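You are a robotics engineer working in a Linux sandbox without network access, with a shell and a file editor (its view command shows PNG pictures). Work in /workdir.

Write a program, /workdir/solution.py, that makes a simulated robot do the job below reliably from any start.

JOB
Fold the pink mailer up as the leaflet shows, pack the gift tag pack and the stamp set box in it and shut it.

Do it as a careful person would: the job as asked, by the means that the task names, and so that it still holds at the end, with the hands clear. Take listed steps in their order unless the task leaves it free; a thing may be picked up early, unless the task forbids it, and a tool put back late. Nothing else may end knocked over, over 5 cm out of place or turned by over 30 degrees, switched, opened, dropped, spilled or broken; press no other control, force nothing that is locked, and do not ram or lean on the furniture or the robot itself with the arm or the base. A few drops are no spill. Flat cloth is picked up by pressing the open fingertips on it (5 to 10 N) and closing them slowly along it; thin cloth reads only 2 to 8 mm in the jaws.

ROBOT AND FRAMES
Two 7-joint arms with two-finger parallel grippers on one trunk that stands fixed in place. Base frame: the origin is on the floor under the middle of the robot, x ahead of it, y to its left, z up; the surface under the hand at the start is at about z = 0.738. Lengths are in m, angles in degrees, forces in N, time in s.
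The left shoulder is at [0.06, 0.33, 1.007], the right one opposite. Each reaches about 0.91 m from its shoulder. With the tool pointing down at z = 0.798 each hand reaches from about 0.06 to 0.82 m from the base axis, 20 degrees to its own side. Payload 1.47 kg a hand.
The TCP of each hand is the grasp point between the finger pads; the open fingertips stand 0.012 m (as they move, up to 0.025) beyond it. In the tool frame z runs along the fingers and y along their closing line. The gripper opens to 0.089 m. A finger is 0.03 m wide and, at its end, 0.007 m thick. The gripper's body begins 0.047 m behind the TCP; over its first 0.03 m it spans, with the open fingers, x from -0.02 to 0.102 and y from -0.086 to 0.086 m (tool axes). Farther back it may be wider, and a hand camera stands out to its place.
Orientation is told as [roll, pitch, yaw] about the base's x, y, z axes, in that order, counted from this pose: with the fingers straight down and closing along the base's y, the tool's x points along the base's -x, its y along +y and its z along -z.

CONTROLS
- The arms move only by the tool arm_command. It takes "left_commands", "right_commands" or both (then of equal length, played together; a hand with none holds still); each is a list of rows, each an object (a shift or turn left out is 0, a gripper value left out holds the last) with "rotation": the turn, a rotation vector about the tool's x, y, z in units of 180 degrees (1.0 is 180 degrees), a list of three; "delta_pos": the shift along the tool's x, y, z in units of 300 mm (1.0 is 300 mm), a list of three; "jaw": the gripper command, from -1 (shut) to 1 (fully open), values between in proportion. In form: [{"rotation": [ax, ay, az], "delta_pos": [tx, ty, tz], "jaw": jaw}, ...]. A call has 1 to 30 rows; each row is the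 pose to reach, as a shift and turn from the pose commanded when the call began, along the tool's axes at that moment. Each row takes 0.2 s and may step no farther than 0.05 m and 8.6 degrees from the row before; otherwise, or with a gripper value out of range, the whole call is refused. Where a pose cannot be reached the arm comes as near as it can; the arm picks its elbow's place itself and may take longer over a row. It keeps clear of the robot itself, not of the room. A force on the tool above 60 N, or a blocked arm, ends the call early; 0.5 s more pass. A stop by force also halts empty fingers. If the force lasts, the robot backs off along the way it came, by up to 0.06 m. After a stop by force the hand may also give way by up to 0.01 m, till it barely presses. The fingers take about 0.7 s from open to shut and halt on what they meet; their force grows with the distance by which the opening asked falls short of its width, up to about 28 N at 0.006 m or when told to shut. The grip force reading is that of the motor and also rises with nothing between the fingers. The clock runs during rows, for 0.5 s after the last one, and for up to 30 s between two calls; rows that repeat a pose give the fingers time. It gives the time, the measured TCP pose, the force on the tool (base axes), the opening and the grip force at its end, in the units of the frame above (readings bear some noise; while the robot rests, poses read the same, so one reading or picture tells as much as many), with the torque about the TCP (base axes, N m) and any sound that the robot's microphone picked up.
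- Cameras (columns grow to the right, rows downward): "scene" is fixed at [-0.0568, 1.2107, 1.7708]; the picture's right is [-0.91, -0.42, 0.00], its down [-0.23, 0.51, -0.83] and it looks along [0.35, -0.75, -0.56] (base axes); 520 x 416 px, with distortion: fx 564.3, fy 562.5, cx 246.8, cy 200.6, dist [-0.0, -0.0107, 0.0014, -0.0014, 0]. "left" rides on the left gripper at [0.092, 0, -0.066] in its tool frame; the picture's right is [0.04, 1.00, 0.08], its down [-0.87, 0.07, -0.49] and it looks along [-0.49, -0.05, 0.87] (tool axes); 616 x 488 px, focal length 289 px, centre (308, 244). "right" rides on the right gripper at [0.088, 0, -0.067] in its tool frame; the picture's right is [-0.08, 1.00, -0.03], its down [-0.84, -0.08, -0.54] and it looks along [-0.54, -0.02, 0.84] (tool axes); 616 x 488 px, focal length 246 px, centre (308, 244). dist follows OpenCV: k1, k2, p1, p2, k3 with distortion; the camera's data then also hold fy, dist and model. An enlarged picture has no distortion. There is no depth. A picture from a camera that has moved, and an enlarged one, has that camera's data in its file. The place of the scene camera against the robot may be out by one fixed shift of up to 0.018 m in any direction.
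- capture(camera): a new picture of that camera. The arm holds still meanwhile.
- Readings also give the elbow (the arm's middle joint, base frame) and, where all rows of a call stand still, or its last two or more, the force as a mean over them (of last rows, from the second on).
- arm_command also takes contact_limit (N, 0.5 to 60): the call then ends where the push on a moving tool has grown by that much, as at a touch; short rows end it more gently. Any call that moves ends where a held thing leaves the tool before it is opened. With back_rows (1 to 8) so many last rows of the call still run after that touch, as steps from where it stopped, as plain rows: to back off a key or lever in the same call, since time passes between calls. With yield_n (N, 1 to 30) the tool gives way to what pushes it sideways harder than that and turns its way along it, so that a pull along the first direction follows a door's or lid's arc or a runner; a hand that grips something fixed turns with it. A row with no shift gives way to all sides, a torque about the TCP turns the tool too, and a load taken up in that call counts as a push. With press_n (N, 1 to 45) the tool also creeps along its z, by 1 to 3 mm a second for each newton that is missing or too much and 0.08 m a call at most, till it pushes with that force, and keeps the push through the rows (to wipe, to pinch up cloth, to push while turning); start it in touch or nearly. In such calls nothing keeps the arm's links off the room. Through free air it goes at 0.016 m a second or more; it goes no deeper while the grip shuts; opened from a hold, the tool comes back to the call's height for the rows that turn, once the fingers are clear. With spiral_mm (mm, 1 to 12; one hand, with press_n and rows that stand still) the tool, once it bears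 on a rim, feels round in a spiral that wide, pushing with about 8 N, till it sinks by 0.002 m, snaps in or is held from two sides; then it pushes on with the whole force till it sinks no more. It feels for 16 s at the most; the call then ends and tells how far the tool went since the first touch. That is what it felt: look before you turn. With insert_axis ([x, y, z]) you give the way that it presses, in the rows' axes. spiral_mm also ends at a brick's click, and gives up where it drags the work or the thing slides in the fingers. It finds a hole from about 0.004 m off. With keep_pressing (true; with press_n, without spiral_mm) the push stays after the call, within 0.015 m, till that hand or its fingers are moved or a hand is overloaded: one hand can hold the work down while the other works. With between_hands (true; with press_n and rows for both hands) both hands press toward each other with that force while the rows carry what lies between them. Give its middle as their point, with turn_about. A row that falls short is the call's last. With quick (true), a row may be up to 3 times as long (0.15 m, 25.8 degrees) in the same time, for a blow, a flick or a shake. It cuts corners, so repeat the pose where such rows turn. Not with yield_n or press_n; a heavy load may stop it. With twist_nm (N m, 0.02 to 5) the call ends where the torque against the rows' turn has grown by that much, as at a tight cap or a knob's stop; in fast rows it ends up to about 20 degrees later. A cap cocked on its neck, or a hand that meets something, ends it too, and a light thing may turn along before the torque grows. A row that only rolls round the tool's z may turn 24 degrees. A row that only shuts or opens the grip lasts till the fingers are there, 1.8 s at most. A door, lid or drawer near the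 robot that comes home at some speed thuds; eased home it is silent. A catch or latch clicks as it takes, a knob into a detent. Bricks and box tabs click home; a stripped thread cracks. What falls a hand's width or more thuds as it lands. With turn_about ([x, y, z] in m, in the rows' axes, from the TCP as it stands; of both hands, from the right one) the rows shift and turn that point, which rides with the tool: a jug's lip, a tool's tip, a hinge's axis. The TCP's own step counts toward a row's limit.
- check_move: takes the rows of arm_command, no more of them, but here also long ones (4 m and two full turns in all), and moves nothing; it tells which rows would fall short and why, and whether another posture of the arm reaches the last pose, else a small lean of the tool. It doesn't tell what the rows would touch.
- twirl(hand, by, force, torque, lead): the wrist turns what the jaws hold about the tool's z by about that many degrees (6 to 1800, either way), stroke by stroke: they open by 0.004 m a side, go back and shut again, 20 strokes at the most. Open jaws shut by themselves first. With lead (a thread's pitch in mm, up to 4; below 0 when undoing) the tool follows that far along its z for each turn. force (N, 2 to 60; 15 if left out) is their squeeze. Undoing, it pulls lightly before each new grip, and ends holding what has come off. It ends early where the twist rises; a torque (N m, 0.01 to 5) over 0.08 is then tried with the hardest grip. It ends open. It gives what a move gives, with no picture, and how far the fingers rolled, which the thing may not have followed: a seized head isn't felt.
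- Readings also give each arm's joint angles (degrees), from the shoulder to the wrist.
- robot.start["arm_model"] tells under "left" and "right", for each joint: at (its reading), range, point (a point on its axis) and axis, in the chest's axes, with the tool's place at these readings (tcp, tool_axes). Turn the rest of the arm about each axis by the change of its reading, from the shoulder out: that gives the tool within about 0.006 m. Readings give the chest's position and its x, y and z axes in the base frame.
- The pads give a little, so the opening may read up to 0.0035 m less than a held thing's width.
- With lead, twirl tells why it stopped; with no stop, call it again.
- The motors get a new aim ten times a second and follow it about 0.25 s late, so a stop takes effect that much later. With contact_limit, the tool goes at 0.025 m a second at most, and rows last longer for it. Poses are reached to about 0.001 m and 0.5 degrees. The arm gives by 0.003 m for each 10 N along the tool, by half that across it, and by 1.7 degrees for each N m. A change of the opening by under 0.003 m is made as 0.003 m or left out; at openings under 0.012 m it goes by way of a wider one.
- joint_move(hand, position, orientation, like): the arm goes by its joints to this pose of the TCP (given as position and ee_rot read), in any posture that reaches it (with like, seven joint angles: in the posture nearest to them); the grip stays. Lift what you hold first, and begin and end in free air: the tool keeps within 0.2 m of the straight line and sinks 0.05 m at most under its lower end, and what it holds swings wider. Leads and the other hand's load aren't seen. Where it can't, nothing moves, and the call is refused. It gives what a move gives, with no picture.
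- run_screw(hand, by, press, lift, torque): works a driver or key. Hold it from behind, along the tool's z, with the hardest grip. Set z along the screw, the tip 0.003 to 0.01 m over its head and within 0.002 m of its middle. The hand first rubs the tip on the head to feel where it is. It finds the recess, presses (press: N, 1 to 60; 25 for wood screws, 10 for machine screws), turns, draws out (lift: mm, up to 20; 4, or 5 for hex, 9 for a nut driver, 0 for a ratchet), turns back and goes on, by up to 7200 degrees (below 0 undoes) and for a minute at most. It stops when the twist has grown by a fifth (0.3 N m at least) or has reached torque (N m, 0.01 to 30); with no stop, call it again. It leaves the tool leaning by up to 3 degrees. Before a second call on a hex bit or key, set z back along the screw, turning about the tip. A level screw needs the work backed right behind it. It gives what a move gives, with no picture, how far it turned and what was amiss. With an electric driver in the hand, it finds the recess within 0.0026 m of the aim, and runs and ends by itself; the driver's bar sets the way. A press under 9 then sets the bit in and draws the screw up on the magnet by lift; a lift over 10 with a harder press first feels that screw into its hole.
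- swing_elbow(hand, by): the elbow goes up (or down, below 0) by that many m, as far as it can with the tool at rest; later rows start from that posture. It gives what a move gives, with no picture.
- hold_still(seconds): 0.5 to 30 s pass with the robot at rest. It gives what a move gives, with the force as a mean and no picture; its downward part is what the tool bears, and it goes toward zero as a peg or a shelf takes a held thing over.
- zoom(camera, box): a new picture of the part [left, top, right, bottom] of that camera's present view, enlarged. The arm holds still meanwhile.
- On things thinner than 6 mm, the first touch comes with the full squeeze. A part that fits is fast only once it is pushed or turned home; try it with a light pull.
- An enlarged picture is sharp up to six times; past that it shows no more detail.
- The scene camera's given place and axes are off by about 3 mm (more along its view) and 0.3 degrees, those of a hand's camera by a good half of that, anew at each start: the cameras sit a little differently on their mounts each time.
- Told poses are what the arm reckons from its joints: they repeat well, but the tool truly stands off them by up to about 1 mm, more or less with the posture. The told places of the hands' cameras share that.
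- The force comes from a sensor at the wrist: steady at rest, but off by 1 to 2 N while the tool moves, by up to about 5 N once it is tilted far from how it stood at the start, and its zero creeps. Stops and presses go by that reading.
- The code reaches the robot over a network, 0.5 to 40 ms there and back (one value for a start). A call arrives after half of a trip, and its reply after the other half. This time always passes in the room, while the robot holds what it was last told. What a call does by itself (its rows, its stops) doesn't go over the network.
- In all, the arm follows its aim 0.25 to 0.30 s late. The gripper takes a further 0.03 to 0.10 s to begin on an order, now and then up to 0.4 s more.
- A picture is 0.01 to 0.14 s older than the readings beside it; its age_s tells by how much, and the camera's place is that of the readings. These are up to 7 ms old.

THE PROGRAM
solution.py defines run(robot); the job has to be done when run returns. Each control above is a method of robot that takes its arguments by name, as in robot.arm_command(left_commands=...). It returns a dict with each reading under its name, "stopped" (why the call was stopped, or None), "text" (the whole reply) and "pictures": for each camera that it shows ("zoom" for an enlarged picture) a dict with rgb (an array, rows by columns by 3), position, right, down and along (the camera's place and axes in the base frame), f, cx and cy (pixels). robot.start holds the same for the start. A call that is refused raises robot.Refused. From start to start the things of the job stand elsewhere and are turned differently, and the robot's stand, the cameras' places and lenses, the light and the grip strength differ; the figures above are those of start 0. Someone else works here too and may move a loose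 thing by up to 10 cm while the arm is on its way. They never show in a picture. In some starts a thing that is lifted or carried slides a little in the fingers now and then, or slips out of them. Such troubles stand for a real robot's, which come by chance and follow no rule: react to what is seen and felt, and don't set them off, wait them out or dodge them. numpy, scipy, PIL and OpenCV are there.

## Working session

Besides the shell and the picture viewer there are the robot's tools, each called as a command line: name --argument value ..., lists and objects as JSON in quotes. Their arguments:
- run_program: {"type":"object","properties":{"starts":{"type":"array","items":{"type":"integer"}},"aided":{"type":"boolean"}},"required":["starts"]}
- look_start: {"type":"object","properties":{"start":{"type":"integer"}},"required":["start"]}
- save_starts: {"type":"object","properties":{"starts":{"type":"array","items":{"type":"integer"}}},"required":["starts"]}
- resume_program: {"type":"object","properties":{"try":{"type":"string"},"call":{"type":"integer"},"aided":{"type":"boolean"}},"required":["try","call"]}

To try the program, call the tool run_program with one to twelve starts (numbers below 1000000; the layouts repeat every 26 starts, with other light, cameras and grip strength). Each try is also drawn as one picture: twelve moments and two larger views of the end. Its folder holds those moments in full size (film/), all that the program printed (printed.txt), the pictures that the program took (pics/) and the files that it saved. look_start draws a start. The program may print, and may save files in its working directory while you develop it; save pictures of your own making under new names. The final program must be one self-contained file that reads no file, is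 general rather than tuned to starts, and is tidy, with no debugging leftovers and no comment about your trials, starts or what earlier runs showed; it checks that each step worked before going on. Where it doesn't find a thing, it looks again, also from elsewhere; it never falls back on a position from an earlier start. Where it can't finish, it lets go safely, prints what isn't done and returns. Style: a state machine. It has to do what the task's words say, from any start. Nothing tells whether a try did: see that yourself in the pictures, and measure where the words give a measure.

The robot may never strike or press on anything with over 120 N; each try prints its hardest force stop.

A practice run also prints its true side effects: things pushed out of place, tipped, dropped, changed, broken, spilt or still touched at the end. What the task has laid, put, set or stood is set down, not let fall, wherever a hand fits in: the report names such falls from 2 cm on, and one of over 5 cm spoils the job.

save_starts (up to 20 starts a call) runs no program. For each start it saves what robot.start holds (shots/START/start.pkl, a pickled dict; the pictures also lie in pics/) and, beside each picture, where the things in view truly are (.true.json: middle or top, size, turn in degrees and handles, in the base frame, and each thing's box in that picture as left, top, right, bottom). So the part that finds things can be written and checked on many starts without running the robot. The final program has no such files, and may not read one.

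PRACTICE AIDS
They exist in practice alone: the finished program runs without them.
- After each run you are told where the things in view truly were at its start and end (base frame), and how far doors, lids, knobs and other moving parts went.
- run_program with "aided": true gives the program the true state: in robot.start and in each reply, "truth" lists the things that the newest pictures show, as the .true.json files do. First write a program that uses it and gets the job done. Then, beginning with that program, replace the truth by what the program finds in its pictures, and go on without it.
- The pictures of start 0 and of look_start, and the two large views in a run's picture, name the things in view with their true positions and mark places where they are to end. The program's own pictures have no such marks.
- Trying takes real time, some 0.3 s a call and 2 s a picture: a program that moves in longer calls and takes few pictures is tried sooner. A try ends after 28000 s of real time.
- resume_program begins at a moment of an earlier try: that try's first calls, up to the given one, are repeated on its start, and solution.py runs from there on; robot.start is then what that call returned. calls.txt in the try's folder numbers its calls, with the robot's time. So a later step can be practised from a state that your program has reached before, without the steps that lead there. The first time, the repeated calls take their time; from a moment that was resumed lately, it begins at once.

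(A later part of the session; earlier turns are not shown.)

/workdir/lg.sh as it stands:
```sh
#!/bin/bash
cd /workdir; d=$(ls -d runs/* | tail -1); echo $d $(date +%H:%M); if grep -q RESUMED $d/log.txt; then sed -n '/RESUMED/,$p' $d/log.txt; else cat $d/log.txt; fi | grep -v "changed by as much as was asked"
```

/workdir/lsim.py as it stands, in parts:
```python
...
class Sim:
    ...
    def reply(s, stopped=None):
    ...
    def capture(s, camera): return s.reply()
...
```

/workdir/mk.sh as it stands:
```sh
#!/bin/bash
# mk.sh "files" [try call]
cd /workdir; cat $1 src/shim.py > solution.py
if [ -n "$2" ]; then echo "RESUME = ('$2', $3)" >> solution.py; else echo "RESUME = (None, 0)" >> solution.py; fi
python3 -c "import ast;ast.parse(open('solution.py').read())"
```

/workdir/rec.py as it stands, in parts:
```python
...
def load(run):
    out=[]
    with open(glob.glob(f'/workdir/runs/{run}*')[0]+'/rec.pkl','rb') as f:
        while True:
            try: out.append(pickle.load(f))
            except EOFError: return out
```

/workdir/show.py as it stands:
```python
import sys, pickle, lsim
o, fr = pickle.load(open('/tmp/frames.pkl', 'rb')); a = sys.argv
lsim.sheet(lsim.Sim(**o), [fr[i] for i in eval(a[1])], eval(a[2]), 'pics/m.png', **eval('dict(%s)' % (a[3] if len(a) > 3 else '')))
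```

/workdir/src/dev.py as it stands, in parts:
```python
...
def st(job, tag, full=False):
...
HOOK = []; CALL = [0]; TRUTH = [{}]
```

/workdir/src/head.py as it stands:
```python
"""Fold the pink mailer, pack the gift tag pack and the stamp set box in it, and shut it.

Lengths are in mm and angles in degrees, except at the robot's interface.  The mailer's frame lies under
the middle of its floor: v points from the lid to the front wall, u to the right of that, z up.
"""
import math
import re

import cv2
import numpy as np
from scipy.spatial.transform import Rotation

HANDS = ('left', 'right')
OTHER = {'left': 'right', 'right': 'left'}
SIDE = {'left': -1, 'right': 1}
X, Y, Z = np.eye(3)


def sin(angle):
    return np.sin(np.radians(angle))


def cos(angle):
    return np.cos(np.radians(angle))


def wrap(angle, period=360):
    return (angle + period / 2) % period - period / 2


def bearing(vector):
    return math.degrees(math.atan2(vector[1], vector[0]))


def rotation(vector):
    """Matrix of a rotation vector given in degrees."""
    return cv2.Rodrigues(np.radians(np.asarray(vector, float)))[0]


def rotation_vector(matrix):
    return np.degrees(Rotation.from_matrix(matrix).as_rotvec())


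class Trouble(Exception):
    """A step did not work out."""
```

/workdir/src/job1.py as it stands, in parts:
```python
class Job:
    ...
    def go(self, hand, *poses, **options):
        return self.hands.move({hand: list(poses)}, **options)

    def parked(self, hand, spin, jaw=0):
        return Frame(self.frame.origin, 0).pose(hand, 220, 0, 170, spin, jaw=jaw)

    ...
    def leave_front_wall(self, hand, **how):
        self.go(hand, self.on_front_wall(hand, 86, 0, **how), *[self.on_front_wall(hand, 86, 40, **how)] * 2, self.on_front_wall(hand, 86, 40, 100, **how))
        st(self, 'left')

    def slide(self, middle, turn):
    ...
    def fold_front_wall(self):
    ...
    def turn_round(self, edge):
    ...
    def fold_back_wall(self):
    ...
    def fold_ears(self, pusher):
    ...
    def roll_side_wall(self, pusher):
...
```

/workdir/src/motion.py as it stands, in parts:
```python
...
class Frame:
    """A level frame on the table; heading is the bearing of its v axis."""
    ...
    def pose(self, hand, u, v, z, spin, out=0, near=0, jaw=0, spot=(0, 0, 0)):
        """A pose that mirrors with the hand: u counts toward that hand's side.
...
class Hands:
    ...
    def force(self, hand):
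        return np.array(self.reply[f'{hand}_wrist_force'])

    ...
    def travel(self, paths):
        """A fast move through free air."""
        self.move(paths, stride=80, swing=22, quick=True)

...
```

```bash
cd /workdir && cat src/dev.py src/job1.py src/r1.py src/r2.py src/shim.py
```

```text
# ---- development only
_log = open('log.txt', 'w')
def log(*a): print(*a, file=_log, flush=True)
np.set_printoptions(precision=1, suppress=True, linewidth=200)
def truth(r): return {t['name'].replace('pink mailer ', '').replace('left', 'R').replace('right', 'left').replace('R', 'right'): t for t in r.get('truth', [])}
def short(n): return ''.join(w[0] for w in n.split()) if ' ' in n else n
_seen = {}
def angles(r, full=False):
    t = truth(r); m = t.get('pink mailer'); out = []
    if m: out.append('M(%.0f %.0f %.0f) %.0f t%d' % (*np.array(m['centre']) * 1000, wrap(m['yaw'] - 90), m['tilt']))
    for k, v in sorted(t.items()):
        if 'now' in v and (abs(v['now'] - _seen.get(k, 0)) > 1.4 or full):
            _seen[k] = v['now']; out.append(f"{short(k)}={v['now']:.0f}")
    return ' '.join(out)
def st(job, tag, full=False):
    H = job.hands; s = f"#{CALL[0]} {H.reply['time_s']:.0f}s {tag}"
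    for h in HANDS:
        A = Frame([0, 0, 0], wrap(job.frame.heading, 180)).axes; F = H.force(h) @ A; e = (H.measured(h)[0] - H.pose[h].tcp) @ A
        if np.linalg.norm(F) > 1.5 or np.linalg.norm(e) > 2: s += ' %s:F(%.0f %.0f %.0f)e(%.0f %.0f %.0f)' % (h[0].upper(), *F, *e)
        if abs(H.opening(h) - H.pose[h].jaw) > 3.5: s += ' %s:w%.1f' % (h[0].upper(), H.opening(h))
    extra = [l[:150] for l in H.reply['text'].split('\n') if l and not l.startswith(('left_', 'right_', 'chest', 'time_s', 'left joints', 'right joints'))]
    log(s, angles(TRUTH[0] or H.reply, full), *extra)
    if HOOK: HOOK[0](tag)
HOOK = []; CALL = [0]; TRUTH = [{}]


class Job:
    def __init__(self, robot):
        self.robot, self.hands = robot, Hands(robot)
        self.angles = {}
        m = truth(robot.start)['pink mailer']
        self.table = m['centre'][2] * 1000 - 1.7
        self.look()
        self.first = 'left' if self.frame.origin[1] < 30 else 'right'

    def look(self):
        t = truth(TRUTH[0] or self.hands.reply); m = t['pink mailer']
        self.frame = Frame([m['centre'][0] * 1000, m['centre'][1] * 1000, self.table], wrap(m['yaw'] - 90))
        self.angles.update({k: v['now'] for k, v in t.items() if 'now' in v})

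    def go(self, hand, *poses, **options):
        return self.hands.move({hand: list(poses)}, **options)

    def parked(self, hand, spin, jaw=0):
        return Frame(self.frame.origin, 0).pose(hand, 220, 0, 170, spin, jaw=jaw)

    def on_front_wall(self, hand, angle, jaw, height=28, out=20, frame=None):
        return (frame or self.frame).pose(hand, 38, 54 + height * cos(angle), 1.5 + height * sin(angle), 270, out=out, near=angle - 90, jaw=jaw)

    def grip_front_wall(self, hand, **how):
        angle = self.angles['front wall']
        self.hands.travel({hand: [self.on_front_wall(hand, angle, 40, 100, **how)] * 2})
        self.go(hand, self.on_front_wall(hand, angle, 40, **how), *[self.on_front_wall(hand, angle, 0, **how)] * 2)
        st(self, 'gripped')

    def leave_front_wall(self, hand, **how):
        self.go(hand, self.on_front_wall(hand, 86, 0, **how), *[self.on_front_wall(hand, 86, 40, **how)] * 2, self.on_front_wall(hand, 86, 40, 100, **how))
        st(self, 'left')

    def slide(self, middle, turn):
        start = self.frame.to_base([0, -25, 0])
        def poses(share, z):
            frame = Frame(start + (middle - start) * share, turn * (share - 0.5))
            return {hand: frame.pose(hand, 110, 0, z, 180) for hand in HANDS}
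        path = lambda *stops: {hand: [poses(*stop)[hand] for stop in stops] for hand in HANDS}
        self.hands.travel(path((0, 30), (0, 30)))
        self.hands.move(path((0, 3)))
        self.hands.move(path((0, 3), (0, 3), (0, 3), *[(share, 3) for share in np.linspace(0, 1, 7)]), stride=15, press_n=10); st(self, 'slid')
        self.hands.move(path((1, 40)))
        self.look()

    def crease(self, hand, arc):
        def reached():
            tcp, axes = self.hands.measured(hand)
            return 180 - math.degrees(math.asin(((tcp + axes @ [15, 0, 24])[2] - self.table - 2.8) / 50))
        for depth in (2, 4, 5, 6, 7, 8, 9, 10):
            self.go(hand, arc(min(reached() + 5, 152)).but(-Z * depth)); st(self, 'crease %.0f' % reached())
            if reached() > 149 or np.linalg.norm(self.hands.force(hand)) > 32:
                break
        self.hands.wait(7); st(self, 'held %.0f' % reached())
        self.go(hand, arc(reached()), arc(130), stride=8)

    def fold_front_wall(self):
        pusher, holder = self.first, OTHER[self.first]
        tip = lambda v, z, near=50: self.frame.turned(180).pose(pusher, 25, v, z, 180, near=near, spot=(15, 0, 0))
        def arc(angle):
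            radius = np.interp(angle, [30, 60], [53, 50])
            return tip(-54 - radius * cos(angle), 1.5 + radius * sin(angle), np.interp(angle, [80, 125], [50, 26]))
        hold = lambda z: self.frame.turned(180).pose(holder, 22, 42, z, 180, near=-14, jaw=65, spot=(14, 0, 0))
        self.hands.travel({pusher: [tip(-140, 70)], holder: [hold(40)]})
        self.hands.press(holder, hold(3), 18); st(self, 'press')
        self.look()
        self.go(pusher, tip(-128, -10), *map(arc, range(-10, 135, 14)), stride=20); st(self, 'folded')
        self.crease(pusher, arc)
        self.go(pusher, arc(115), arc(95), arc(76), tip(-100, 90)); st(self, 'released')
        self.go(holder, hold(110))

    def turn_round(self, edge):
        pusher, holder = self.first, OTHER[self.first]
        self.look()
        self.hands.travel({pusher: [self.parked(pusher, 180).but(Y * -SIDE[pusher] * 80)]})
        heading = wrap(self.frame.heading + 180) + 180 * SIDE[holder]
        self.frame = Frame(self.frame.origin, heading)
        self.grip_front_wall(holder, out=0)
        def about(depth, heading):
            frame = Frame(edge.to_base([0, depth, 0]), heading)
            return Frame(frame.to_base([0, 45, 0]), heading)
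        frames = [about(175, h) for h in np.linspace(heading, edge.heading, 24)] + [about(193, edge.heading)]
        self.go(holder, *[self.on_front_wall(holder, 100, 0, out=0, frame=f) for f in frames], swing=8.5); st(self, 'turned')
        self.frame = frames[-1]
        self.go(holder, self.on_front_wall(holder, 95, 50, out=0), self.on_front_wall(holder, 95, 50, 100, out=10)); st(self, 'left')

    def fold_back_wall(self):
        pusher, holder = self.first, OTHER[self.first]
        self.look()
        tip = lambda v, z, u=-30, near=50: self.frame.pose(pusher, u, v, z, 180, near=near, spot=(15, 0, 0))
        def arc(angle):
            radius = np.interp(angle, [20, 50, 82, 92, 105, 115, 125], [210, 195, 185, 150, 100, 70, 50])
            return tip(-54 - radius * cos(angle), 1.5 + radius * sin(angle), np.interp(angle, [90, 115], [-30, -50]), np.interp(angle, [100, 130], [50, 26]))
        side = lambda z, u=164: self.frame.pose(holder, u, 8, z, 270, out=35, jaw=55, spot=(15, 0, 0))
        self.hands.travel({pusher: [tip(-240, 90, 150), tip(-295, 50)], holder: [side(90), side(30)]})
        self.hands.press(holder, side(3), 22); st(self, 'press side')
        self.look()
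        self.go(pusher, tip(-287, -10), arc(-3), *map(arc, range(8, 83, 8)), stride=30); st(self, 'upright')
        self.go(pusher, *map(arc, (82, 92, 105, 115, 125, 130)), stride=20); st(self, 'folded')
        self.crease(pusher, arc)
        self.go(pusher, tip(-38, 46, -50), tip(-58, 48, -50), tip(-100, 48, -50), tip(-115, 50, 170)); st(self, 'released')
        self.go(holder, side(100, 185))

    def fold_ears(self, pusher):
        holder = OTHER[pusher]
        self.look()
        self.hands.travel({pusher: [self.parked(pusher, 180)], holder: [self.parked(holder, 270, 40)]})
        self.robot.capture(camera='scene'); self.look(); st(self, 'looked', True)
        self.grip_front_wall(holder)
        self.look()
        tip = lambda u, v, z=24: self.frame.pose(pusher, u, v, z, 180, out=55)
        self.frame = Frame([500, 20, self.table], 0)
        self.go(holder, self.on_front_wall(holder, 88, 0)); self.look()
        for s in (-1, 1):
            self.go(pusher, tip(165, 0, 40), tip(165, s * 88), tip(118, s * 88), tip(118, s * 70), tip(110, s * 45), tip(93, s * 23), tip(75, s * 9), tip(60, s * 13), tip(55, s * 21)); st(self, 'ear folded')
            self.hands.wait(2)
            self.go(pusher, tip(60, s * 13), tip(110, s * 13))
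        self.go(pusher, tip(160, 0, 40)); st(self, 'ears done')

    def roll_side_wall(self, pusher):
        holder = OTHER[pusher]
        self.look()
        tip = lambda u, z, out=45, jaw=0, v=4: self.frame.pose(pusher, u, v, z, 180, out=out, near=-5, jaw=jaw, spot=(0, 0, 1))
        self.hands.move({holder: [self.on_front_wall(holder, 88, 0).swung(self.frame.to_base([SIDE[holder] * 89, 0, 0]), self.frame.axes[:, 1] * SIDE[holder] * 9)], pusher: [tip(238, 50), tip(238, 9)]}); st(self, 'lifted')
        self.go(pusher, tip(196, 9)); st(self, 'under')
        arc = lambda a, **k: tip(88.3 + 106 * cos(a), 1.5 + 106 * sin(a), **k)
        self.hands.move({holder: [self.on_front_wall(holder, 89, 0)], pusher: [arc(12), arc(20)]}); st(self, 'lowered')
        self.go(pusher, arc(32), arc(45), arc(60), arc(75, out=40, jaw=25), arc(88, out=35, jaw=50)); st(self, 'upright')
        self.go(pusher, tip(71, 104, 33, 54), tip(55, 92, 30, 54), tip(44, 72, 26, 54)); st(self, 'level')
        self.go(pusher, tip(42, 57, 18, 52), tip(48, 41, 9, 43), stride=10); st(self, 'down')
        self.go(pusher, tip(54, 34, 4, 37), tip(61, 29, 0, 30), stride=8); st(self, 'nearly')
        self.go(pusher, tip(67, 29, 0, 23), tip(73, 30, 0, 17), tip(77, 30, 0, 13)); st(self, 'closer')
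        self.go(pusher, *[tip(85, 30, 0, 0)] * 2); st(self, 'pinched', True)
        self.go(pusher, *[tip(70, 30, 0, 30)] * 2, tip(70, 85, 0, 30), tip(190, 120, 0, 30)); st(self, 'side done')

def run(robot):
    J = Job(robot); H = J.hands
    H.travel({h: [J.parked(h, 180)] for h in HANDS}); robot.capture(camera='scene'); st(J, 'parked', True)
    J.slide(np.array([455, 16, J.table]), -5)
    J.fold_front_wall(); J.turn_round(Frame([335, 25, J.table], 0)); J.fold_back_wall()
    J.fold_ears('left'); J.leave_front_wall('right'); J.fold_ears('right'); J.roll_side_wall('right')
class Stop(Exception): pass
def peek(J, hand, point, half=60, cam=None):
    pic = J.robot.capture(camera=cam or hand)['pictures'][cam or hand]
    d = point / 1000 - np.array(pic['position']); z = d @ pic['along']
    c = pic['f'] * (d @ pic['right']) / z + pic['cx']; r = pic['f'] * (d @ pic['down']) / z + pic['cy']; k = pic['f'] * half / 1000 / z
    h, w = pic['rgb'].shape[:2]
    J.robot.zoom(camera=cam or hand, box=[max(0, int(c - k * 1.25)), max(0, int(r - k)), min(w, int(c + k * 1.25)), min(h, int(r + k))])
def run(robot):
    J = Job(robot); H = J.hands
    def hook(tag):
        if tag == 'pinched': raise Stop
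    HOOK.append(hook)
    H.travel({h: [J.parked(h, 180)] for h in HANDS}); robot.capture(camera='scene'); st(J, 'parked', True)
    J.slide(np.array([455, 16, J.table]), -5)
    try: J.fold_front_wall(); J.fold_back_wall(); J.fold_ears('left'); J.roll_side_wall('left')
    except Stop: pass
    log({k: v for k, v in truth(H.reply).items() if 'left' in k and 'wall' in k})
    J.go('right', *[J.on_front_wall('right', 90, 40)] * 3, J.on_front_wall('right', 90, 40, 100)); st(J, 'let go', True)
    H.travel({'right': [J.frame.pose('right', 60, 130, 40, 30, out=10, jaw=80)]})
    peek(J, 'left', J.frame.to_base([-75, 0, 20]), 70)
    peek(J, 'scene', J.frame.to_base([-75, 0, 40]), 90)
    H.travel({'right': [J.frame.pose('right', -20, 80, 20, 215, front=-30, jaw=88)]})
    peek(J, 'right', J.frame.to_base([-75, 0, 40]), 70)

# ---- development only: record replies, replay them up to a resumed call
import pickle as _pk, os as _os, time as _time
class _Shim:
    def __init__(self, robot, old, upto):
        self._r = robot; self.Refused = robot.Refused; self._old = []; self._n = 0
        self._f = open('rec.pkl', 'wb')
        if old:
            with open(f'/workdir/runs/{old}/rec.pkl', 'rb') as f:
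                self._old = [_pk.load(f) for _ in range(upto + 1)]
        self.start = self._old.pop(0)[1] if old else robot.start
        self._put('start', self.start)
    def _put(self, name, r): _pk.dump((name, r), self._f); self._f.flush()
    def __getattr__(self, name):
        def call(**kw):
            self._n += 1; CALL[0] = self._n
            if self._old:
                n, r = self._old.pop(0)
                assert n == name, f'replay differs at call {self._n}: {n} vs {name}'
                if not self._old: log('=== RESUMED')
            else:
                try: r = getattr(self._r, name)(**kw)
                except self.Refused as e: r = str(e)
            self._put(name, r)
            if isinstance(r, str): raise self.Refused(r)
            if 'truth' in r: TRUTH[0] = r
            return r
        return call
_run = run
def run(robot):
    t0 = _time.time()
    try: _run(_Shim(robot, *RESUME))
    except Exception as e:
        import traceback; log('EXC', repr(e), [f'{f.name}:{f.lineno}' for f in traceback.extract_tb(e.__traceback__)])
    finally: log('real time %.0f' % (_time.time() - t0))
```

```bash
cd /workdir && ./lg.sh | tail -32 && cat ls1.py && wc lsim.py show.py
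```

```text
#29 59s folded L:F(0 -1 3)e(0 -0 0) R:F(5 -2 23)e(-1 1 -0) M(578 30 751) -1 t0 bw=130 lid=1 tf=1
#30 59s crease 138 L:F(-1 -3 5)e(0 -1 2) R:F(5 -2 22)e(-2 1 -0) M(578 30 751) -1 t0 bw=136
#31 60s crease 142 L:F(-5 -6 12)e(0 -1 6) R:F(6 -3 23)e(-2 2 -0) M(580 30 751) -1 t0 bw=140 lbe=-4 rbe=-4
#32 61s crease 144 L:F(-5 -7 15)e(-0 -1 8) R:F(6 -2 22)e(-1 2 -1) M(581 30 751) -1 t0 bw=142 lbe=-9 rbe=-9
#33 62s crease 146 L:F(-5 -8 17)e(0 -0 9) R:F(6 -2 22)e(-2 2 -1) M(581 30 751) -1 t0 bw=144 lbe=-14 rbe=-14
#34 62s crease 147 L:F(-6 -8 18)e(0 -0 10) R:F(6 -2 22)e(-2 2 -1) M(581 30 751) -1 t0 bw=146 lbe=-19 rbe=-19
#35 63s crease 149 L:F(-7 -9 20)e(0 0 11) R:F(6 -1 22)e(-2 2 -1) M(581 30 751) -1 t0 bw=148 lbe=-23 rbe=-23
#36 64s crease 150 L:F(-7 -9 20)e(0 1 11) R:F(6 -2 22)e(-2 2 -1) M(581 30 751) -1 t0 lbe=-27 rbe=-27
#37 71s held 154 L:F(-3 -3 14)e(0 2 9) R:F(6 -2 23)e(-2 2 -1) M(581 30 751) -1 t0 bw=153 fw=83 lbe=-45 lid=-3 rbe=-45
#39 76s released R:F(6 -3 24)e(-2 2 -1) M(581 30 751) -1 t0 lbe=-22 rbe=-22
#43 81s looked M(579 30 751) -1 t0 lbe=-22 lfe=-27 liw=-0 llw=0 low=0 lwt=0 rbe=-22 rfe=-27 riw=0 rlw=0 row=0 rwt=-0
#45 85s gripped M(579 31 751) -1 t0 bw=88 fw=90 lid=-0
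#47 91s ear folded M(500 20 751) 0 t0 bw=84 fw=88 lbe=149
#50 97s ear folded M(500 20 751) 0 t0 bw=81 lbe=83 lfe=152
#53 102s ears done M(500 20 751) 0 t0 lfe=84
#54 104s left M(501 21 751) 0 t0
#56 106s looked M(501 21 751) 0 t0 lbe=83 lfe=84 liw=-0 llw=0 low=0 lwt=0 rbe=-22 rfe=-27 riw=0 rlw=0 row=0 rwt=-0
#58 110s gripped M(500 21 751) 0 t0
#60 115s ear folded R:F(2 2 0)e(0 -0 0) M(498 21 751) -1 t0 rbe=145
#63 122s ear folded M(500 20 751) 0 t0 bw=79 rbe=81 rfe=152
#66 127s ears done M(499 21 751) 0 t0 rfe=84
#67 129s lifted L:F(0 1 2)e(0 -0 -0) M(498 23 764) 0 t9 low=9
#68 130s under L:F(0 0 2)e(1 -1 -0) M(498 23 764) 0 t9
#69 131s lowered L:F(-0 -1 4)e(0 -0 0) R:F(1 1 -0)e(1 -0 -0) M(498 21 751) 0 t0 low=1 riw=7 row=23 rwt=8
#70 133s upright L:F(-0 0 3)e(-0 -0 0) R:F(2 1 -0)e(-0 -0 0) M(498 22 751) 0 t0 rbe=88 rfe=89 row=86
#71 134s level L:F(-2 -0 2)e(-1 -1 0) R:F(2 0 2)e(0 0 1) M(498 22 751) 0 t0 rbe=90 riw=33 row=90 rwt=50
#72 136s down L:F(-0 0 3)e(1 -1 -0) M(498 21 751) 0 t0 riw=58 rwt=70
#73 137s nearly L:F(-0 0 2)e(1 -1 -0) R:F(-1 0 2)e(-0 -1 -0) M(498 21 751) 0 t0 riw=77 row=89 rwt=74
#74 138s closer L:F(0 0 3)e(1 -1 0) M(498 21 751) 0 t0 bw=81 riw=103 rwt=71
#75 140s pinched L:F(-0 -0 4)e(1 -1 0) R:F(0 1 -3)e(0 -0 0) R:w9.2 M(498 20 752) 0 t1 bw=81 fw=89 lbe=83 lfe=84 low=1 lwt=1 rbe=90 rfe=90 riw=111 rlw=0 row=90 rwt=69
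#76 143s side done L:F(-0 -0 3)e(1 -1 -0) M(498 21 751) 0 t0 rfe=85 riw=59 rwt=38
real time 242
import sys, numpy as np, lsim, math
def load(*files):
    G = {}; exec(''.join(open('src/' + f + '.py').read() for f in files), G); G['log'] = print; return G
def attach(G, sim, quiet=False):
    def hook(tag):
        odd = {k: v for k, v in sim.touch.items() if v > .05 and (k[0].split(':')[1][:3] not in ('pad', 'tip') or ':' in k[1] or k[1] == 'table')}
        if odd or sim.warn: print('      !', ' '.join('%s/%s=%.0f' % (k[0][0] + k[0][k[0].index(':'):], G['short'](k[1]), v) for k, v in odd.items()), *sim.warn)
        sim.touch = {}; sim.warn = set(); sim.frames.append(('%d %s' % (len(sim.frames), tag), sim.d.qpos.copy())); G['CALL'][0] = len(sim.frames)
    G['HOOK'].append(hook)
if __name__ == '__main__':
    G = load('head', 'dev', 'motion', 'job1', 'r1')
    sim = lsim.Sim(edge=.345, x=.512, y=.016, yaw=-84); attach(G, sim)
    try: G['run'](sim)
    finally:
        import pickle; pickle.dump((sim.o, sim.frames), open('/tmp/frames.pkl', 'wb'))
  244  2897 20136 lsim.py
    3    29   222 show.py
  247  2926 20358 total
```

```bash
cd /workdir && cat > src/r2.py <<'E'
class Stop(Exception): pass
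def peek(J, hand, point, half=60, cam=None):
    pic = J.robot.capture(camera=cam or hand)['pictures'][cam or hand]
    d = point / 1000 - np.array(pic['position']); z = d @ pic['along']
    c = pic['f'] * (d @ pic['right']) / z + pic['cx']; r = pic['f'] * (d @ pic['down']) / z + pic['cy']; k = pic['f'] * half / 1000 / z
    h, w = pic['rgb'].shape[:2]
    J.robot.zoom(camera=cam or hand, box=[max(0, int(c - k * 1.25)), max(0, int(r - k)), min(w, int(c + k * 1.25)), min(h, int(r + k))])
def prefix(robot, until, nth=1):
    J = Job(robot); H = J.hands; n = [0]
    def hook(tag):
        if tag == until:
            n[0] += 1
            if n[0] == nth: raise Stop
    HOOK.append(hook)
    try:
        H.travel({h: [J.parked(h, 180)] for h in HANDS}); robot.capture(camera='scene'); st(J, 'parked', True)
        J.slide(np.array([455, 16, J.table]), -5)
        J.fold_front_wall(); J.turn_round(Frame([335, 25, J.table], 0)); J.fold_back_wall()
        J.fold_ears('left'); J.leave_front_wall('right'); J.fold_ears('right'); J.roll_side_wall('right')
    except Stop: pass
    HOOK.clear()
    return J, H
E
cat > src/x.py <<'E'
def run(robot):
    J, H = prefix(robot, 'pinched'); pusher = 'right'
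    tip = lambda u, z, out=45, jaw=0, v=4: J.frame.pose(pusher, u, v, z, 180, out=out, near=-5, jaw=jaw, spot=(0, 0, 1))
    for z in (28, 26, 24, 22, 20, 18, 16):
        J.go(pusher, tip(85, z, 0, 0)); st(J, 'z%d' % z)
        if 'click' in H.reply['text'] or H.force(pusher)[2] > 42: break
    J.go(pusher, *[tip(70, 30, 0, 30)] * 2, tip(70, 85, 0, 30)); st(J, 'side done', True)
E
./mk.sh "src/head.py src/dev.py src/motion.py src/job1.py src/r2.py src/x.py" 020_start7 75
```

```text
(no output)
```

resume_program --try "020_start7" --call 75 --aided true

```text
start 7: the program ran to its end; ended at 147 s after 8 calls; force stops 0; side effects: swap box front is still touched; picture: runs/021_start7/film.png
truly, at the start (base frame, m): pink mailer middle [0.512, 0.016, 0.751], turned -84.0 degrees; gift tag pack middle [0.59, 0.325, 0.758], turned 155.0 degrees; pink mailer inside top [0.516, 0.016, 0.752], turned -84.0 degrees; stamp set box middle [0.516, -0.27, 0.757], turned 103.0 degrees; pink mailer right front ear middle [0.441, -0.101, 0.751], turned to -0.0 degrees (shut 90.0, open 0.0); pink mailer right inner wall middle [0.531, -0.169, 0.751], turned to 0.0 degrees (shut 90.0, open 0.0); pink mailer right wall top middle [0.528, -0.136, 0.751], turned to 0.0 degrees (shut 90.0, open 0.0); pink mailer left front ear middle [0.418, 0.115, 0.751], turned to -0.0 degrees (shut 90.0, open 0.0); pink mailer left wall top middle [0.497, 0.168, 0.751], turned to 0.0 degrees (shut 90.0, open 0.0); pink mailer left inner wall middle [0.493, 0.201, 0.751], turned to 0.0 degrees (shut 90.0, open 0.0); pink mailer right outer wall middle [0.524, -0.103, 0.751], turned to -0.0 degrees (shut 90.0, open 0.0); pink mailer left outer wall middle [0.5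, 0.134, 0.751], turned to -0.0 degrees (shut 90.0, open 0.0); pink mailer left back ear middle [0.584, 0.132, 0.751], turned to 0.0 degrees (shut 90.0, open 0.0); pink mailer front wall middle [0.428, 0.007, 0.751], turned to 0.0 degrees (shut 90.0, open 0.0); pink mailer right back ear middle [0.606, -0.084, 0.751], turned to 0.0 degrees (shut 90.0, open 0.0); pink mailer back wall middle [0.596, 0.024, 0.751], turned to -0.0 degrees (shut 90.0, open 0.0)
truly, at the end (base frame, m): pink mailer middle [0.498, 0.022, 0.751], turned 90.0 degrees; gift tag pack middle [0.59, 0.325, 0.758], turned 155.0 degrees; pink mailer inside top [0.494, 0.022, 0.752], turned 90.0 degrees; stamp set box middle [0.516, -0.27, 0.757], turned 103.0 degrees; pink mailer left inner wall middle [0.497, -0.079, 0.818], turned to 65.1 degrees (shut 90.0, open 0.0); pink mailer front wall middle [0.553, 0.021, 0.781], turned to 88.8 degrees (shut 90.0, open 0.0); pink mailer right front ear middle [0.529, 0.109, 0.78], turned to 84.3 degrees (shut 90.0, open 0.0); pink mailer left wall top middle [0.497, -0.105, 0.802], turned to 37.9 degrees (shut 90.0, open 0.0); pink mailer left lid wing middle [0.427, -0.077, 0.863], turned to 0.3 degrees (shut 90.0, open 0.0); pink mailer left front ear middle [0.528, -0.065, 0.78], turned to 85.5 degrees (shut 90.0, open 0.0); pink mailer left back ear middle [0.462, -0.067, 0.783], turned to 80.7 degrees (shut 90.0, open 0.0); pink mailer left outer wall middle [0.497, -0.086, 0.775], turned to 50.8 degrees (shut 90.0, open 0.0); pink mailer right back ear middle [0.464, 0.11, 0.783], turned to 82.6 degrees (shut 90.0, open 0.0); pink mailer right outer wall middle [0.499, 0.141, 0.751], turned to 0.7 degrees (shut 90.0, open 0.0); pink mailer lid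 middle [0.428, 0.022, 0.863], turned to -0.1 degrees (shut 90.0, open 0.0); pink mailer back wall middle [0.44, 0.022, 0.781], turned to 81.8 degrees (shut 90.0, open 0.0)
truly, parts that move: pink mailer right front ear turns from 90 (shut) to 0 (open) degrees: -0 at the start, -52.2 to 151.9 on the way, 84.3 at the end; pink mailer right inner wall turns from 90 (shut) to 0 (open) degrees: 0 at the start, 0 to 0.1 on the way, 0.1 at the end; pink mailer right wall top turns from 90 (shut) to 0 (open) degrees: 0 at the start, 0 to 0.9 on the way, 0.9 at the end; pink mailer left front ear turns from 90 (shut) to 0 (open) degrees: -0 at the start, -52.2 to 151.7 on the way, 85.5 at the end; pink mailer left wall top turns from 90 (shut) to 0 (open) degrees: 0 at the start, -0.4 to 73.5 on the way, 37.9 at the end; pink mailer left inner wall turns from 90 (shut) to 0 (open) degrees: 0 at the start, 0 to 111.1 on the way, 65.1 at the end; pink mailer right outer wall turns from 90 (shut) to 0 (open) degrees: -0 at the start, -0 to 8.9 on the way, 0.7 at the end; pink mailer left outer wall turns from 90 (shut) to 0 (open) degrees: -0 at the start, -0 to 90.4 on the way, 50.8 at the end
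```

```bash
cd /workdir && ./lg.sh
```

```text
runs/021_start7 04:45
=== RESUMED
#75 140s pinched L:F(-0 -0 4)e(1 -1 0) R:F(0 1 -3)e(0 -0 0) R:w9.2 M(498 20 752) 0 t1 bw=81 fw=89 lbe=83 lfe=84 low=1 lwt=1 rbe=90 rfe=90 riw=111 rlw=0 row=90 rwt=69
#76 141s z28 L:F(-0 0 2)e(0 -0 -0) R:w9.2 M(499 21 751) 0 t0
#77 141s z26 L:F(-0 1 3)e(0 -1 -0) R:F(1 1 1)e(-0 0 2) R:w9.2 M(498 21 751) 0 t0
#78 142s z24 L:F(-0 2 1)e(0 -0 -0) R:F(2 -1 11)e(-0 1 4) R:w9.2 M(499 21 751) 0 t0
#79 143s z22 L:F(-1 2 2)e(-0 -0 -0) R:F(2 -2 13)e(-0 1 6) R:w9.2 M(499 21 751) 0 t0
#80 144s z20 L:F(-1 2 1)e(-0 -0 -0) R:F(4 -6 19)e(-0 1 8) R:w9.2 M(499 21 751) 0 t0
#81 144s z18 L:F(-1 2 1)e(-0 -0 -0) R:F(4 -8 22)e(-0 1 10) R:w9.2 M(499 21 751) 0 t0
#82 145s z16 L:F(-1 2 1)e(-0 -0 -0) R:F(5 -9 26)e(-0 1 12) R:w9.2 M(499 22 751) 0 t0
#83 147s side done L:F(-0 -0 2)e(0 -1 -0) R:F(0 0 -0)e(-0 -2 -3) M(498 22 751) 0 t0 bw=82 fw=89 lbe=83 lfe=84 low=1 lid=-0 rbe=81 rfe=86 riw=65 rlw=0 row=51 rwt=38
real time 19
```

```bash
cd /workdir && cat > src/x.py <<'E'
def run(robot):
    J, H = prefix(robot, 'lowered'); pusher = 'right'; self = J
    tip = lambda u, z, out=45, jaw=0, v=4: J.frame.pose(pusher, u, v, z, 180, out=out, near=-5, jaw=jaw, spot=(0, 0, 1))
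    arc = lambda a, r=106, **k: tip(88.3 + r * cos(a), 1.5 + r * sin(a), **k)
    self.go(pusher, arc(32), arc(45, 100), arc(60, 92), arc(75, 85, jaw=25), tip(94, 80, 45, 45)); st(self, 'upright')
    self.go(pusher, tip(82, 79, 40, 50), tip(73, 71, 33, 50), stride=10); st(self, 'a')
    self.go(pusher, tip(68, 62, 28, 50), tip(67, 55, 26, 50), stride=10); st(self, 'b')
    self.go(pusher, tip(56, 43, 14, 42), stride=10); st(self, 'c')
    self.go(pusher, tip(56, 34, 5, 35), stride=8); st(self, 'd')
    self.go(pusher, tip(61, 29, 0, 30), stride=8); st(self, 'nearly')
    self.go(pusher, tip(67, 27, 0, 23)); st(self, 'e')
    self.go(pusher, tip(73, 28, 0, 17)); st(self, 'f')
    self.go(pusher, tip(79, 28, 0, 11)); st(self, 'g')
    self.go(pusher, tip(79, 22, 0, 11)); st(self, 'h')
    self.go(pusher, *[tip(85, 22, 0, 0)] * 2); st(self, 'pinched', True)
    J.go(pusher, *[tip(70, 30, 0, 30)] * 2, tip(70, 85, 0, 30)); st(J, 'side done', True)
E
./mk.sh "src/head.py src/dev.py src/motion.py src/job1.py src/r2.py src/x.py" 020_start7 69
```

```text
(no output)
```

resume_program --try "020_start7" --call 69 --aided true

```text
start 7: the program ran to its end; ended at 146 s after 12 calls; force stops 0; side effects: swap box front is still touched; swap box left inner is still touched; picture: runs/022_start7/film.png
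truly, at the start (base frame, m): pink mailer middle [0.512, 0.016, 0.751], turned -84.0 degrees; gift tag pack middle [0.59, 0.325, 0.758], turned 155.0 degrees; pink mailer inside top [0.516, 0.016, 0.752], turned -84.0 degrees; stamp set box middle [0.516, -0.27, 0.757], turned 103.0 degrees; pink mailer right front ear middle [0.441, -0.101, 0.751], turned to -0.0 degrees (shut 90.0, open 0.0); pink mailer right inner wall middle [0.531, -0.169, 0.751], turned to 0.0 degrees (shut 90.0, open 0.0); pink mailer right wall top middle [0.528, -0.136, 0.751], turned to 0.0 degrees (shut 90.0, open 0.0); pink mailer left front ear middle [0.418, 0.115, 0.751], turned to -0.0 degrees (shut 90.0, open 0.0); pink mailer left wall top middle [0.497, 0.168, 0.751], turned to 0.0 degrees (shut 90.0, open 0.0); pink mailer left inner wall middle [0.493, 0.201, 0.751], turned to 0.0 degrees (shut 90.0, open 0.0); pink mailer right outer wall middle [0.524, -0.103, 0.751], turned to -0.0 degrees (shut 90.0, open 0.0); pink mailer left outer wall middle [0.5, 0.134, 0.751], turned to -0.0 degrees (shut 90.0, open 0.0); pink mailer left back ear middle [0.584, 0.132, 0.751], turned to 0.0 degrees (shut 90.0, open 0.0); pink mailer front wall middle [0.428, 0.007, 0.751], turned to 0.0 degrees (shut 90.0, open 0.0); pink mailer right back ear middle [0.606, -0.084, 0.751], turned to 0.0 degrees (shut 90.0, open 0.0); pink mailer back wall middle [0.596, 0.024, 0.751], turned to -0.0 degrees (shut 90.0, open 0.0)
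truly, at the end (base frame, m): pink mailer middle [0.498, 0.022, 0.751], turned 90.0 degrees; gift tag pack middle [0.59, 0.325, 0.758], turned 155.0 degrees; pink mailer inside top [0.494, 0.022, 0.752], turned 90.0 degrees; stamp set box middle [0.516, -0.27, 0.757], turned 103.0 degrees; pink mailer left inner wall middle [0.498, -0.074, 0.818], turned to 66.0 degrees (shut 90.0, open 0.0); pink mailer front wall middle [0.553, 0.022, 0.781], turned to 88.8 degrees (shut 90.0, open 0.0); pink mailer right front ear middle [0.53, 0.109, 0.78], turned to 84.3 degrees (shut 90.0, open 0.0); pink mailer left wall top middle [0.498, -0.102, 0.804], turned to 38.6 degrees (shut 90.0, open 0.0); pink mailer left lid wing middle [0.427, -0.077, 0.863], turned to 0.3 degrees (shut 90.0, open 0.0); pink mailer left front ear middle [0.529, -0.065, 0.78], turned to 85.9 degrees (shut 90.0, open 0.0); pink mailer left outer wall middle [0.498, -0.084, 0.776], turned to 54.3 degrees (shut 90.0, open 0.0); pink mailer left back ear middle [0.463, -0.067, 0.783], turned to 80.9 degrees (shut 90.0, open 0.0); pink mailer right back ear middle [0.463, 0.11, 0.783], turned to 82.6 degrees (shut 90.0, open 0.0); pink mailer right outer wall middle [0.499, 0.141, 0.751], turned to 0.7 degrees (shut 90.0, open 0.0); pink mailer lid middle [0.427, 0.022, 0.863], turned to -0.1 degrees (shut 90.0, open 0.0); pink mailer back wall middle [0.44, 0.022, 0.781], turned to 81.2 degrees (shut 90.0, open 0.0)
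truly, parts that move: pink mailer right front ear turns from 90 (shut) to 0 (open) degrees: -0 at the start, -52.2 to 151.9 on the way, 84.3 at the end; pink mailer right inner wall turns from 90 (shut) to 0 (open) degrees: 0 at the start, 0 to 0.1 on the way, 0.1 at the end; pink mailer right wall top turns from 90 (shut) to 0 (open) degrees: 0 at the start, 0 to 0.9 on the way, 0.9 at the end; pink mailer left front ear turns from 90 (shut) to 0 (open) degrees: -0 at the start, -52.2 to 151.7 on the way, 85.9 at the end; pink mailer left wall top turns from 90 (shut) to 0 (open) degrees: 0 at the start, -0.4 to 73.4 on the way, 38.6 at the end; pink mailer left inner wall turns from 90 (shut) to 0 (open) degrees: 0 at the start, 0 to 114.7 on the way, 66 at the end; pink mailer right outer wall turns from 90 (shut) to 0 (open) degrees: -0 at the start, -0 to 8.9 on the way, 0.7 at the end; pink mailer left outer wall turns from 90 (shut) to 0 (open) degrees: -0 at the start, -0 to 90.5 on the way, 54.3 at the end
```

```bash
cd /workdir && ./lg.sh
```

```text
runs/022_start7 04:51
=== RESUMED
#69 131s lowered L:F(-0 -1 4)e(0 -0 0) R:F(1 1 -0)e(1 -0 -0) M(498 21 751) 0 t0 low=1 riw=7 row=23 rwt=8
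#70 133s upright L:F(-1 0 2)e(-0 -1 -0) R:F(2 1 0)e(-0 0 -0) M(498 22 751) 0 t0 rbe=89 rfe=89 riw=3 row=88 rwt=4
#71 135s a L:F(-3 -0 3)e(-1 -0 -0) R:F(3 -0 5)e(1 1 3) M(498 23 751) 0 t0 rbe=90 riw=11 row=90 rwt=46
#72 136s b L:F(-2 0 3)e(-1 -0 -0) R:F(1 -0 8)e(-2 2 6) M(498 23 751) 0 t0 riw=66 rwt=56
#73 137s c L:F(1 0 3)e(1 -1 -0) R:F(-0 -0 2)e(1 -0 1) M(498 20 751) 0 t0 rbe=89 riw=60 row=87 rwt=69
#74 138s d L:F(0 -0 3)e(0 -1 -0) R:F(1 -1 2)e(-0 1 0) M(498 21 751) 0 t0 riw=67 rwt=73
#75 139s nearly L:F(-0 -0 3)e(1 -1 -0) M(498 21 751) 0 t0 riw=80 row=88 rwt=71
#76 140s e L:F(-1 -1 4)e(0 -1 -0) M(498 22 751) 0 t0 riw=93 rwt=68
#77 142s f L:F(-1 -1 3)e(0 -1 -0) R:F(2 0 -0)e(0 -0 0) M(498 22 751) 0 t0 riw=104 rwt=66
#78 143s g L:F(-1 0 1)e(0 -1 -0) M(498 21 751) 0 t0 bw=81 riw=111 row=90
#79 144s h L:F(-1 0 2)e(0 -1 -0) R:F(1 0 3)e(0 1 3) M(498 21 751) 0 t0 riw=113
#80 144s pinched L:F(-1 1 1)e(0 -1 -0) R:F(2 -0 11)e(-0 1 3) R:w9.2 M(498 22 751) 0 t0 bw=81 fw=89 lbe=83 lfe=84 low=1 lwt=1 rbe=90 rfe=90 riw=115 rlw=0 row=90 rwt=65
#81 146s side done L:F(-1 0 1)e(-0 -0 -0) R:F(0 -0 -1)e(0 -1 -3) M(498 22 751) 0 t0 bw=81 fw=89 lbe=83 lfe=84 low=1 lid=-0 rbe=81 rfe=86 riw=66 rlw=0 row=54 rwt=39
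real time 31
```

```bash
cd /workdir && cat rec.py && cat > /tmp/a.py <<'E'
import sys; sys.path.insert(0,'/workdir')
from rec import load
import numpy as np
from scipy.spatial.transform import Rotation as R
np.set_printoptions(precision=1, suppress=True, linewidth=200)
L=load('022')
for i in range(69,81):
    r=L[i][1]; t={x['name'].replace('pink mailer ',''):x for x in r['truth']}
    m=t['pink mailer']; c=np.array(m['centre'])*1000-[0,0,1.5]; A=R.from_euler('z',m['yaw']-180,degrees=True).as_matrix()
    f=lambda p:(np.array(p)*1000-c)@A
    F=np.array(r['right_wrist_force'])@A; M=np.array(r['right_moment'])@A*1000
    ax=R.from_euler('xyz',r['right_ee_rot'],degrees=True).as_matrix()@np.diag([-1,1,-1.]); w=r['right_grip_width']
    tip=f(np.array(r['right_position'])+ax@[0,-w/2,np.interp(w*1000,[0, 15, 30, 45, 60], [24, 24.7, 24.5, 23.2, 20.8])/1000])
    tcp=f(r['right_position']); Mt=M+np.cross(tcp-tip,F)
    print(i,'tip',tip,'w%.1f'%(w*1000),'F',F,'Mtip',Mt, *[f"{k[5:10]} {f(t[k]['centre'])} {t[k]['now']}" for k in ('left outer wall','left wall top','left inner wall') if k in t], t['back wall']['now'],t['front wall']['now'])
print({k:(v.get('size'),f(v['centre'])) for k,v in t.items() if 'left' in k})
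E
python3 /tmp/a.py
```

```text
import pickle,glob
def load(run):
    out=[]
    with open(glob.glob(f'/workdir/runs/{run}*')[0]+'/rec.pkl','rb') as f:
        while True:
            try: out.append(pickle.load(f))
            except EOFError: return out
69 tip [188.5   5.   37.1] w0.0 F [ 1.4  0.8 -0.4] Mtip [-94.1 100.5  61.6] outer [116.   -1.   14.5] 23.2 wall  [147.   -1.   28.5] 8.1 inner [173.   -1.   48.5] 7.1 79.2 88.8
70 tip [95.   5.5 79.7] w44.9 F [1.6 1.1 0. ] Mtip [-100.6   70.9   65.4] outer [89.  -0.  31.5] 87.5 wall  [91.  -0.  65.5] 4.3 inner [88.  -0.  98.5] 3.4 79.2 88.8
71 tip [76.1  6.  73.6] w49.9 F [ 3.4 -0.   4.6] Mtip [-17.9 104.3  -1.6] outer [88.  -0.  32.5] 90.5 wall  [85.  -0.  64.5] 45.6 inner [58.  -0.  83.5] 10.9 79.2 88.8
72 tip [66.8  7.  61.7] w51.2 F [ 0.8 -0.   8.1] Mtip [85.8 60.3 19.4] outer [88.  -0.  32.5] 90.3 wall  [85.  -0.  64.5] 56.5 inner [57.  -0.  49.5] 66.1 79.7 88.9
73 tip [55.4  4.4 43.9] w42.4 F [-0.  -0.1  1.8] Mtip [-45.3  62.7  17.4] outer [90.  -1.  31.5] 86.8 wall  [88.  -1.  63.5] 69.4 inner [61.  -1.  47.5] 60.3 80.0 88.9
74 tip [55.7  6.  34.3] w35.2 F [ 1.  -0.6  2. ] Mtip [16.8 43.1 -3.5] outer [89.  -1.  31.5] 88.0 wall  [87.  -1.  63.5] 73.4 inner [64.  -0.  41.5] 67.1 80.2 88.8
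75 tip [60.6  4.5 27.7] w30.7 F [-0.1  0.5 -0.2] Mtip [-22.6 100.6   7.9] outer [89.  -1.  32.5] 88.4 wall  [86.  -1.  63.5] 70.8 inner [68.  -1.  38.5] 80.2 80.3 88.8
76 tip [68.6  4.9 26.6] w22.3 F [1.1 0.2 0.4] Mtip [ 16.   72.5 -40.2] outer [89.  -1.  32.5] 89.1 wall  [86.  -1.  63.5] 67.9 inner [73.  -1.  36.5] 93.1 80.5 88.8
77 tip [74.5  4.9 28. ] w16.1 F [ 1.7  0.3 -0.5] Mtip [-48.5  85.8 -31.3] outer [89.  -1.  32.5] 89.4 wall  [86.  -1.  63.5] 66.0 inner [77.  -1.  35.5] 103.7 80.6 88.8
78 tip [78.8  5.4 28.2] w10.8 F [ 0.7 -0.3 -0.2] Mtip [-23.1   8.2 -13.1] outer [88.  -0.  32.5] 89.9 wall  [85.  -0.  63.5] 66.3 inner [80.  -0.  35.5] 111.1 80.8 88.8
79 tip [79.5  6.6 24.8] w10.0 F [0.9 0.3 3.2] Mtip [ 49.2  -4.1 -10.3] outer [88.  -0.  32.5] 90.1 wall  [84.  -0.  63.5] 65.3 inner [81.  -0.  35.5] 113.3 80.9 88.9
80 tip [81.1  6.5 24.1] w9.2 F [ 2.4 -0.1 10.6] Mtip [-346.1  -50.4    4.7] outer [89.  -0.  32.5] 90.2 wall  [85.  -0.  63.5] 65.2 inner [82.  -0.  35.5] 114.7 81.2 88.9
{'left inner wall': (None, array([82. , -0. , 35.5])), 'left wall top': (None, array([85. , -0. , 63.5])), 'left outer wall': (None, array([89. , -0. , 32.5])), 'left front ear': (None, array([86. , 31. , 30.5])), 'left back ear': (None, array([ 85. , -35. ,  33.5])), 'left lid wing': (None, array([100. , -71. , 113.5]))}
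```

```bash
cd /workdir && cat > /tmp/a.py <<'E'
import sys; sys.path.insert(0,'/workdir')
from rec import load
L=load(sys.argv[1])
for i in range(int(sys.argv[2]),min(len(L),int(sys.argv[3]))):
    r=L[i][1]
    if isinstance(r,str): continue
    t={x['name'].replace('pink mailer ',''):x for x in r.get('truth',[])}
    print(i,r['time_s'],*[t.get(k,{}).get('now','-') for k in sys.argv[4].split(',')],end=' | ')
E
python3 /tmp/a.py 022 10 70 "front wall,back wall,lid"
```

```text
10 17.7 124.4 0.0 -0.0 | 11 18.4 133.3 0.0 -0.0 | 12 19.2 139.7 0.0 -0.0 | 13 19.9 144.6 0.0 -0.0 | 14 20.7 148.4 0.0 -0.0 | 15 28.2 153.1 0.0 -0.0 | 16 29.7 128.9 0.0 -0.0 | 17 31.4 90.3 0.0 -0.0 | 18 32.5 90.3 0.0 -0.0 | 19 33.5 90.3 0.0 -0.0 | 20 35.2 90.3 0.0 -0.0 | 21 37.0 90.3 0.0 -0.0 | 22 39.1 90.1 0.0 -0.0 | 23 44.9 99.9 -0.0 0.2 | 24 46.7 90.4 -0.0 0.1 | 25 49.6 90.4 -0.0 0.1 | 26 50.3 90.4 -0.0 0.1 | 27 51.5 90.3 -0.0 0.1 | 28 55.8 90.3 72.5 10.1 | 29 58.6 90.3 130.0 0.8 | 30 59.3 90.3 136.2 0.8 | 31 60.1 90.3 139.7 0.8 | 32 60.8 90.2 141.9 0.8 | 33 61.6 90.2 144.1 0.8 | 34 62.3 90.2 145.9 0.8 | 35 63.1 90.2 147.5 0.8 | 36 63.8 90.2 148.7 0.8 | 37 71.3 83.4 152.6 -2.6 | 38 72.8 83.4 128.5 -0.3 | 39 76.2 83.4 - - | 40 77.2 - - -0.1 | 41 78.2 - 89.9 - | 42 81.2 - - - | Traceback (most recent call last):
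  File "/tmp/a.py", line 8, in <module>
    print(i,r['time_s'],*[t.get(k,{}).get('now','-') for k in sys.argv[4].split(',')],end=' | ')
            ~^^^^^^^^^^
KeyError: 'time_s'
```

```bash
cd /workdir && sed -i "s/r\['time_s'\]/r.get('time_s')/" /tmp/a.py && cp /tmp/a.py series.py && python3 series.py 022 41 82 "front wall,back wall,lid,right back ear,left back ear"
```

```text
41 78.2 - 89.9 - -21.7 -21.7 | 42 81.2 - - - -21.7 -21.7 | 43 None - - - -21.7 -21.7 | 44 82.7 83.4 89.9 -0.1 - -21.7 | 45 85.3 90.2 88.2 -0.1 - -21.7 | 46 86.4 87.7 87.6 -0.2 - -21.7 | 47 90.6 87.7 83.8 -0.2 149.4 - | 48 93.1 87.7 81.3 -0.2 148.4 - | 49 94.2 87.7 81.2 - 83.0 -21.7 | 50 97.4 87.7 81.1 - 82.7 -21.7 | 51 99.9 87.7 81.1 - 82.7 -21.7 | 52 101.2 87.7 81.1 - 82.7 -21.7 | 53 102.1 87.7 81.1 - 82.7 -21.7 | 54 104.3 87.0 81.1 -0.2 82.7 - | 55 106.0 - - - 82.7 -21.7 | 56 None - - - 82.7 -21.7 | 57 108.1 87.0 81.1 -0.2 82.7 - | 58 110.4 86.9 81.1 -0.2 82.7 - | 59 111.2 88.0 81.1 -0.2 82.7 - | 60 115.3 87.9 79.7 -0.0 82.6 145.3 | 61 117.8 87.9 79.3 -0.1 82.6 145.2 | 62 119.0 87.9 79.2 - 82.6 80.9 | 63 122.2 88.0 79.2 - 82.6 80.6 | 64 124.7 88.0 79.2 - 82.6 80.6 | 65 125.8 87.9 79.2 - 82.6 80.6 | 66 126.9 87.9 79.2 - 82.6 80.6 | 67 129.2 88.1 79.2 -0.1 82.6 - | 68 130.2 88.1 79.2 -0.1 82.6 80.6 | 69 131.3 88.8 79.2 - 82.6 80.6 | 70 133.4 88.8 79.2 - 82.6 88.9 | 71 134.7 88.8 79.2 - 82.6 90.5 | 72 135.7 88.9 79.7 - 82.6 90.8 | 73 136.6 88.9 80.0 -0.1 82.6 88.7 | 74 137.6 88.8 80.2 -0.1 82.6 89.0 | 75 138.9 88.8 80.3 -0.1 82.6 89.1 | 76 140.2 88.8 80.5 -0.1 82.6 89.9 | 77 141.5 88.8 80.6 -0.1 82.6 89.3 | 78 142.8 88.8 80.8 - 82.6 90.0 | 79 143.5 88.9 80.9 - 82.6 89.9 | 80 144.5 88.9 81.2 - 82.6 89.7 | 81 146.0 88.8 81.2 -0.1 82.6 80.9 | 
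```

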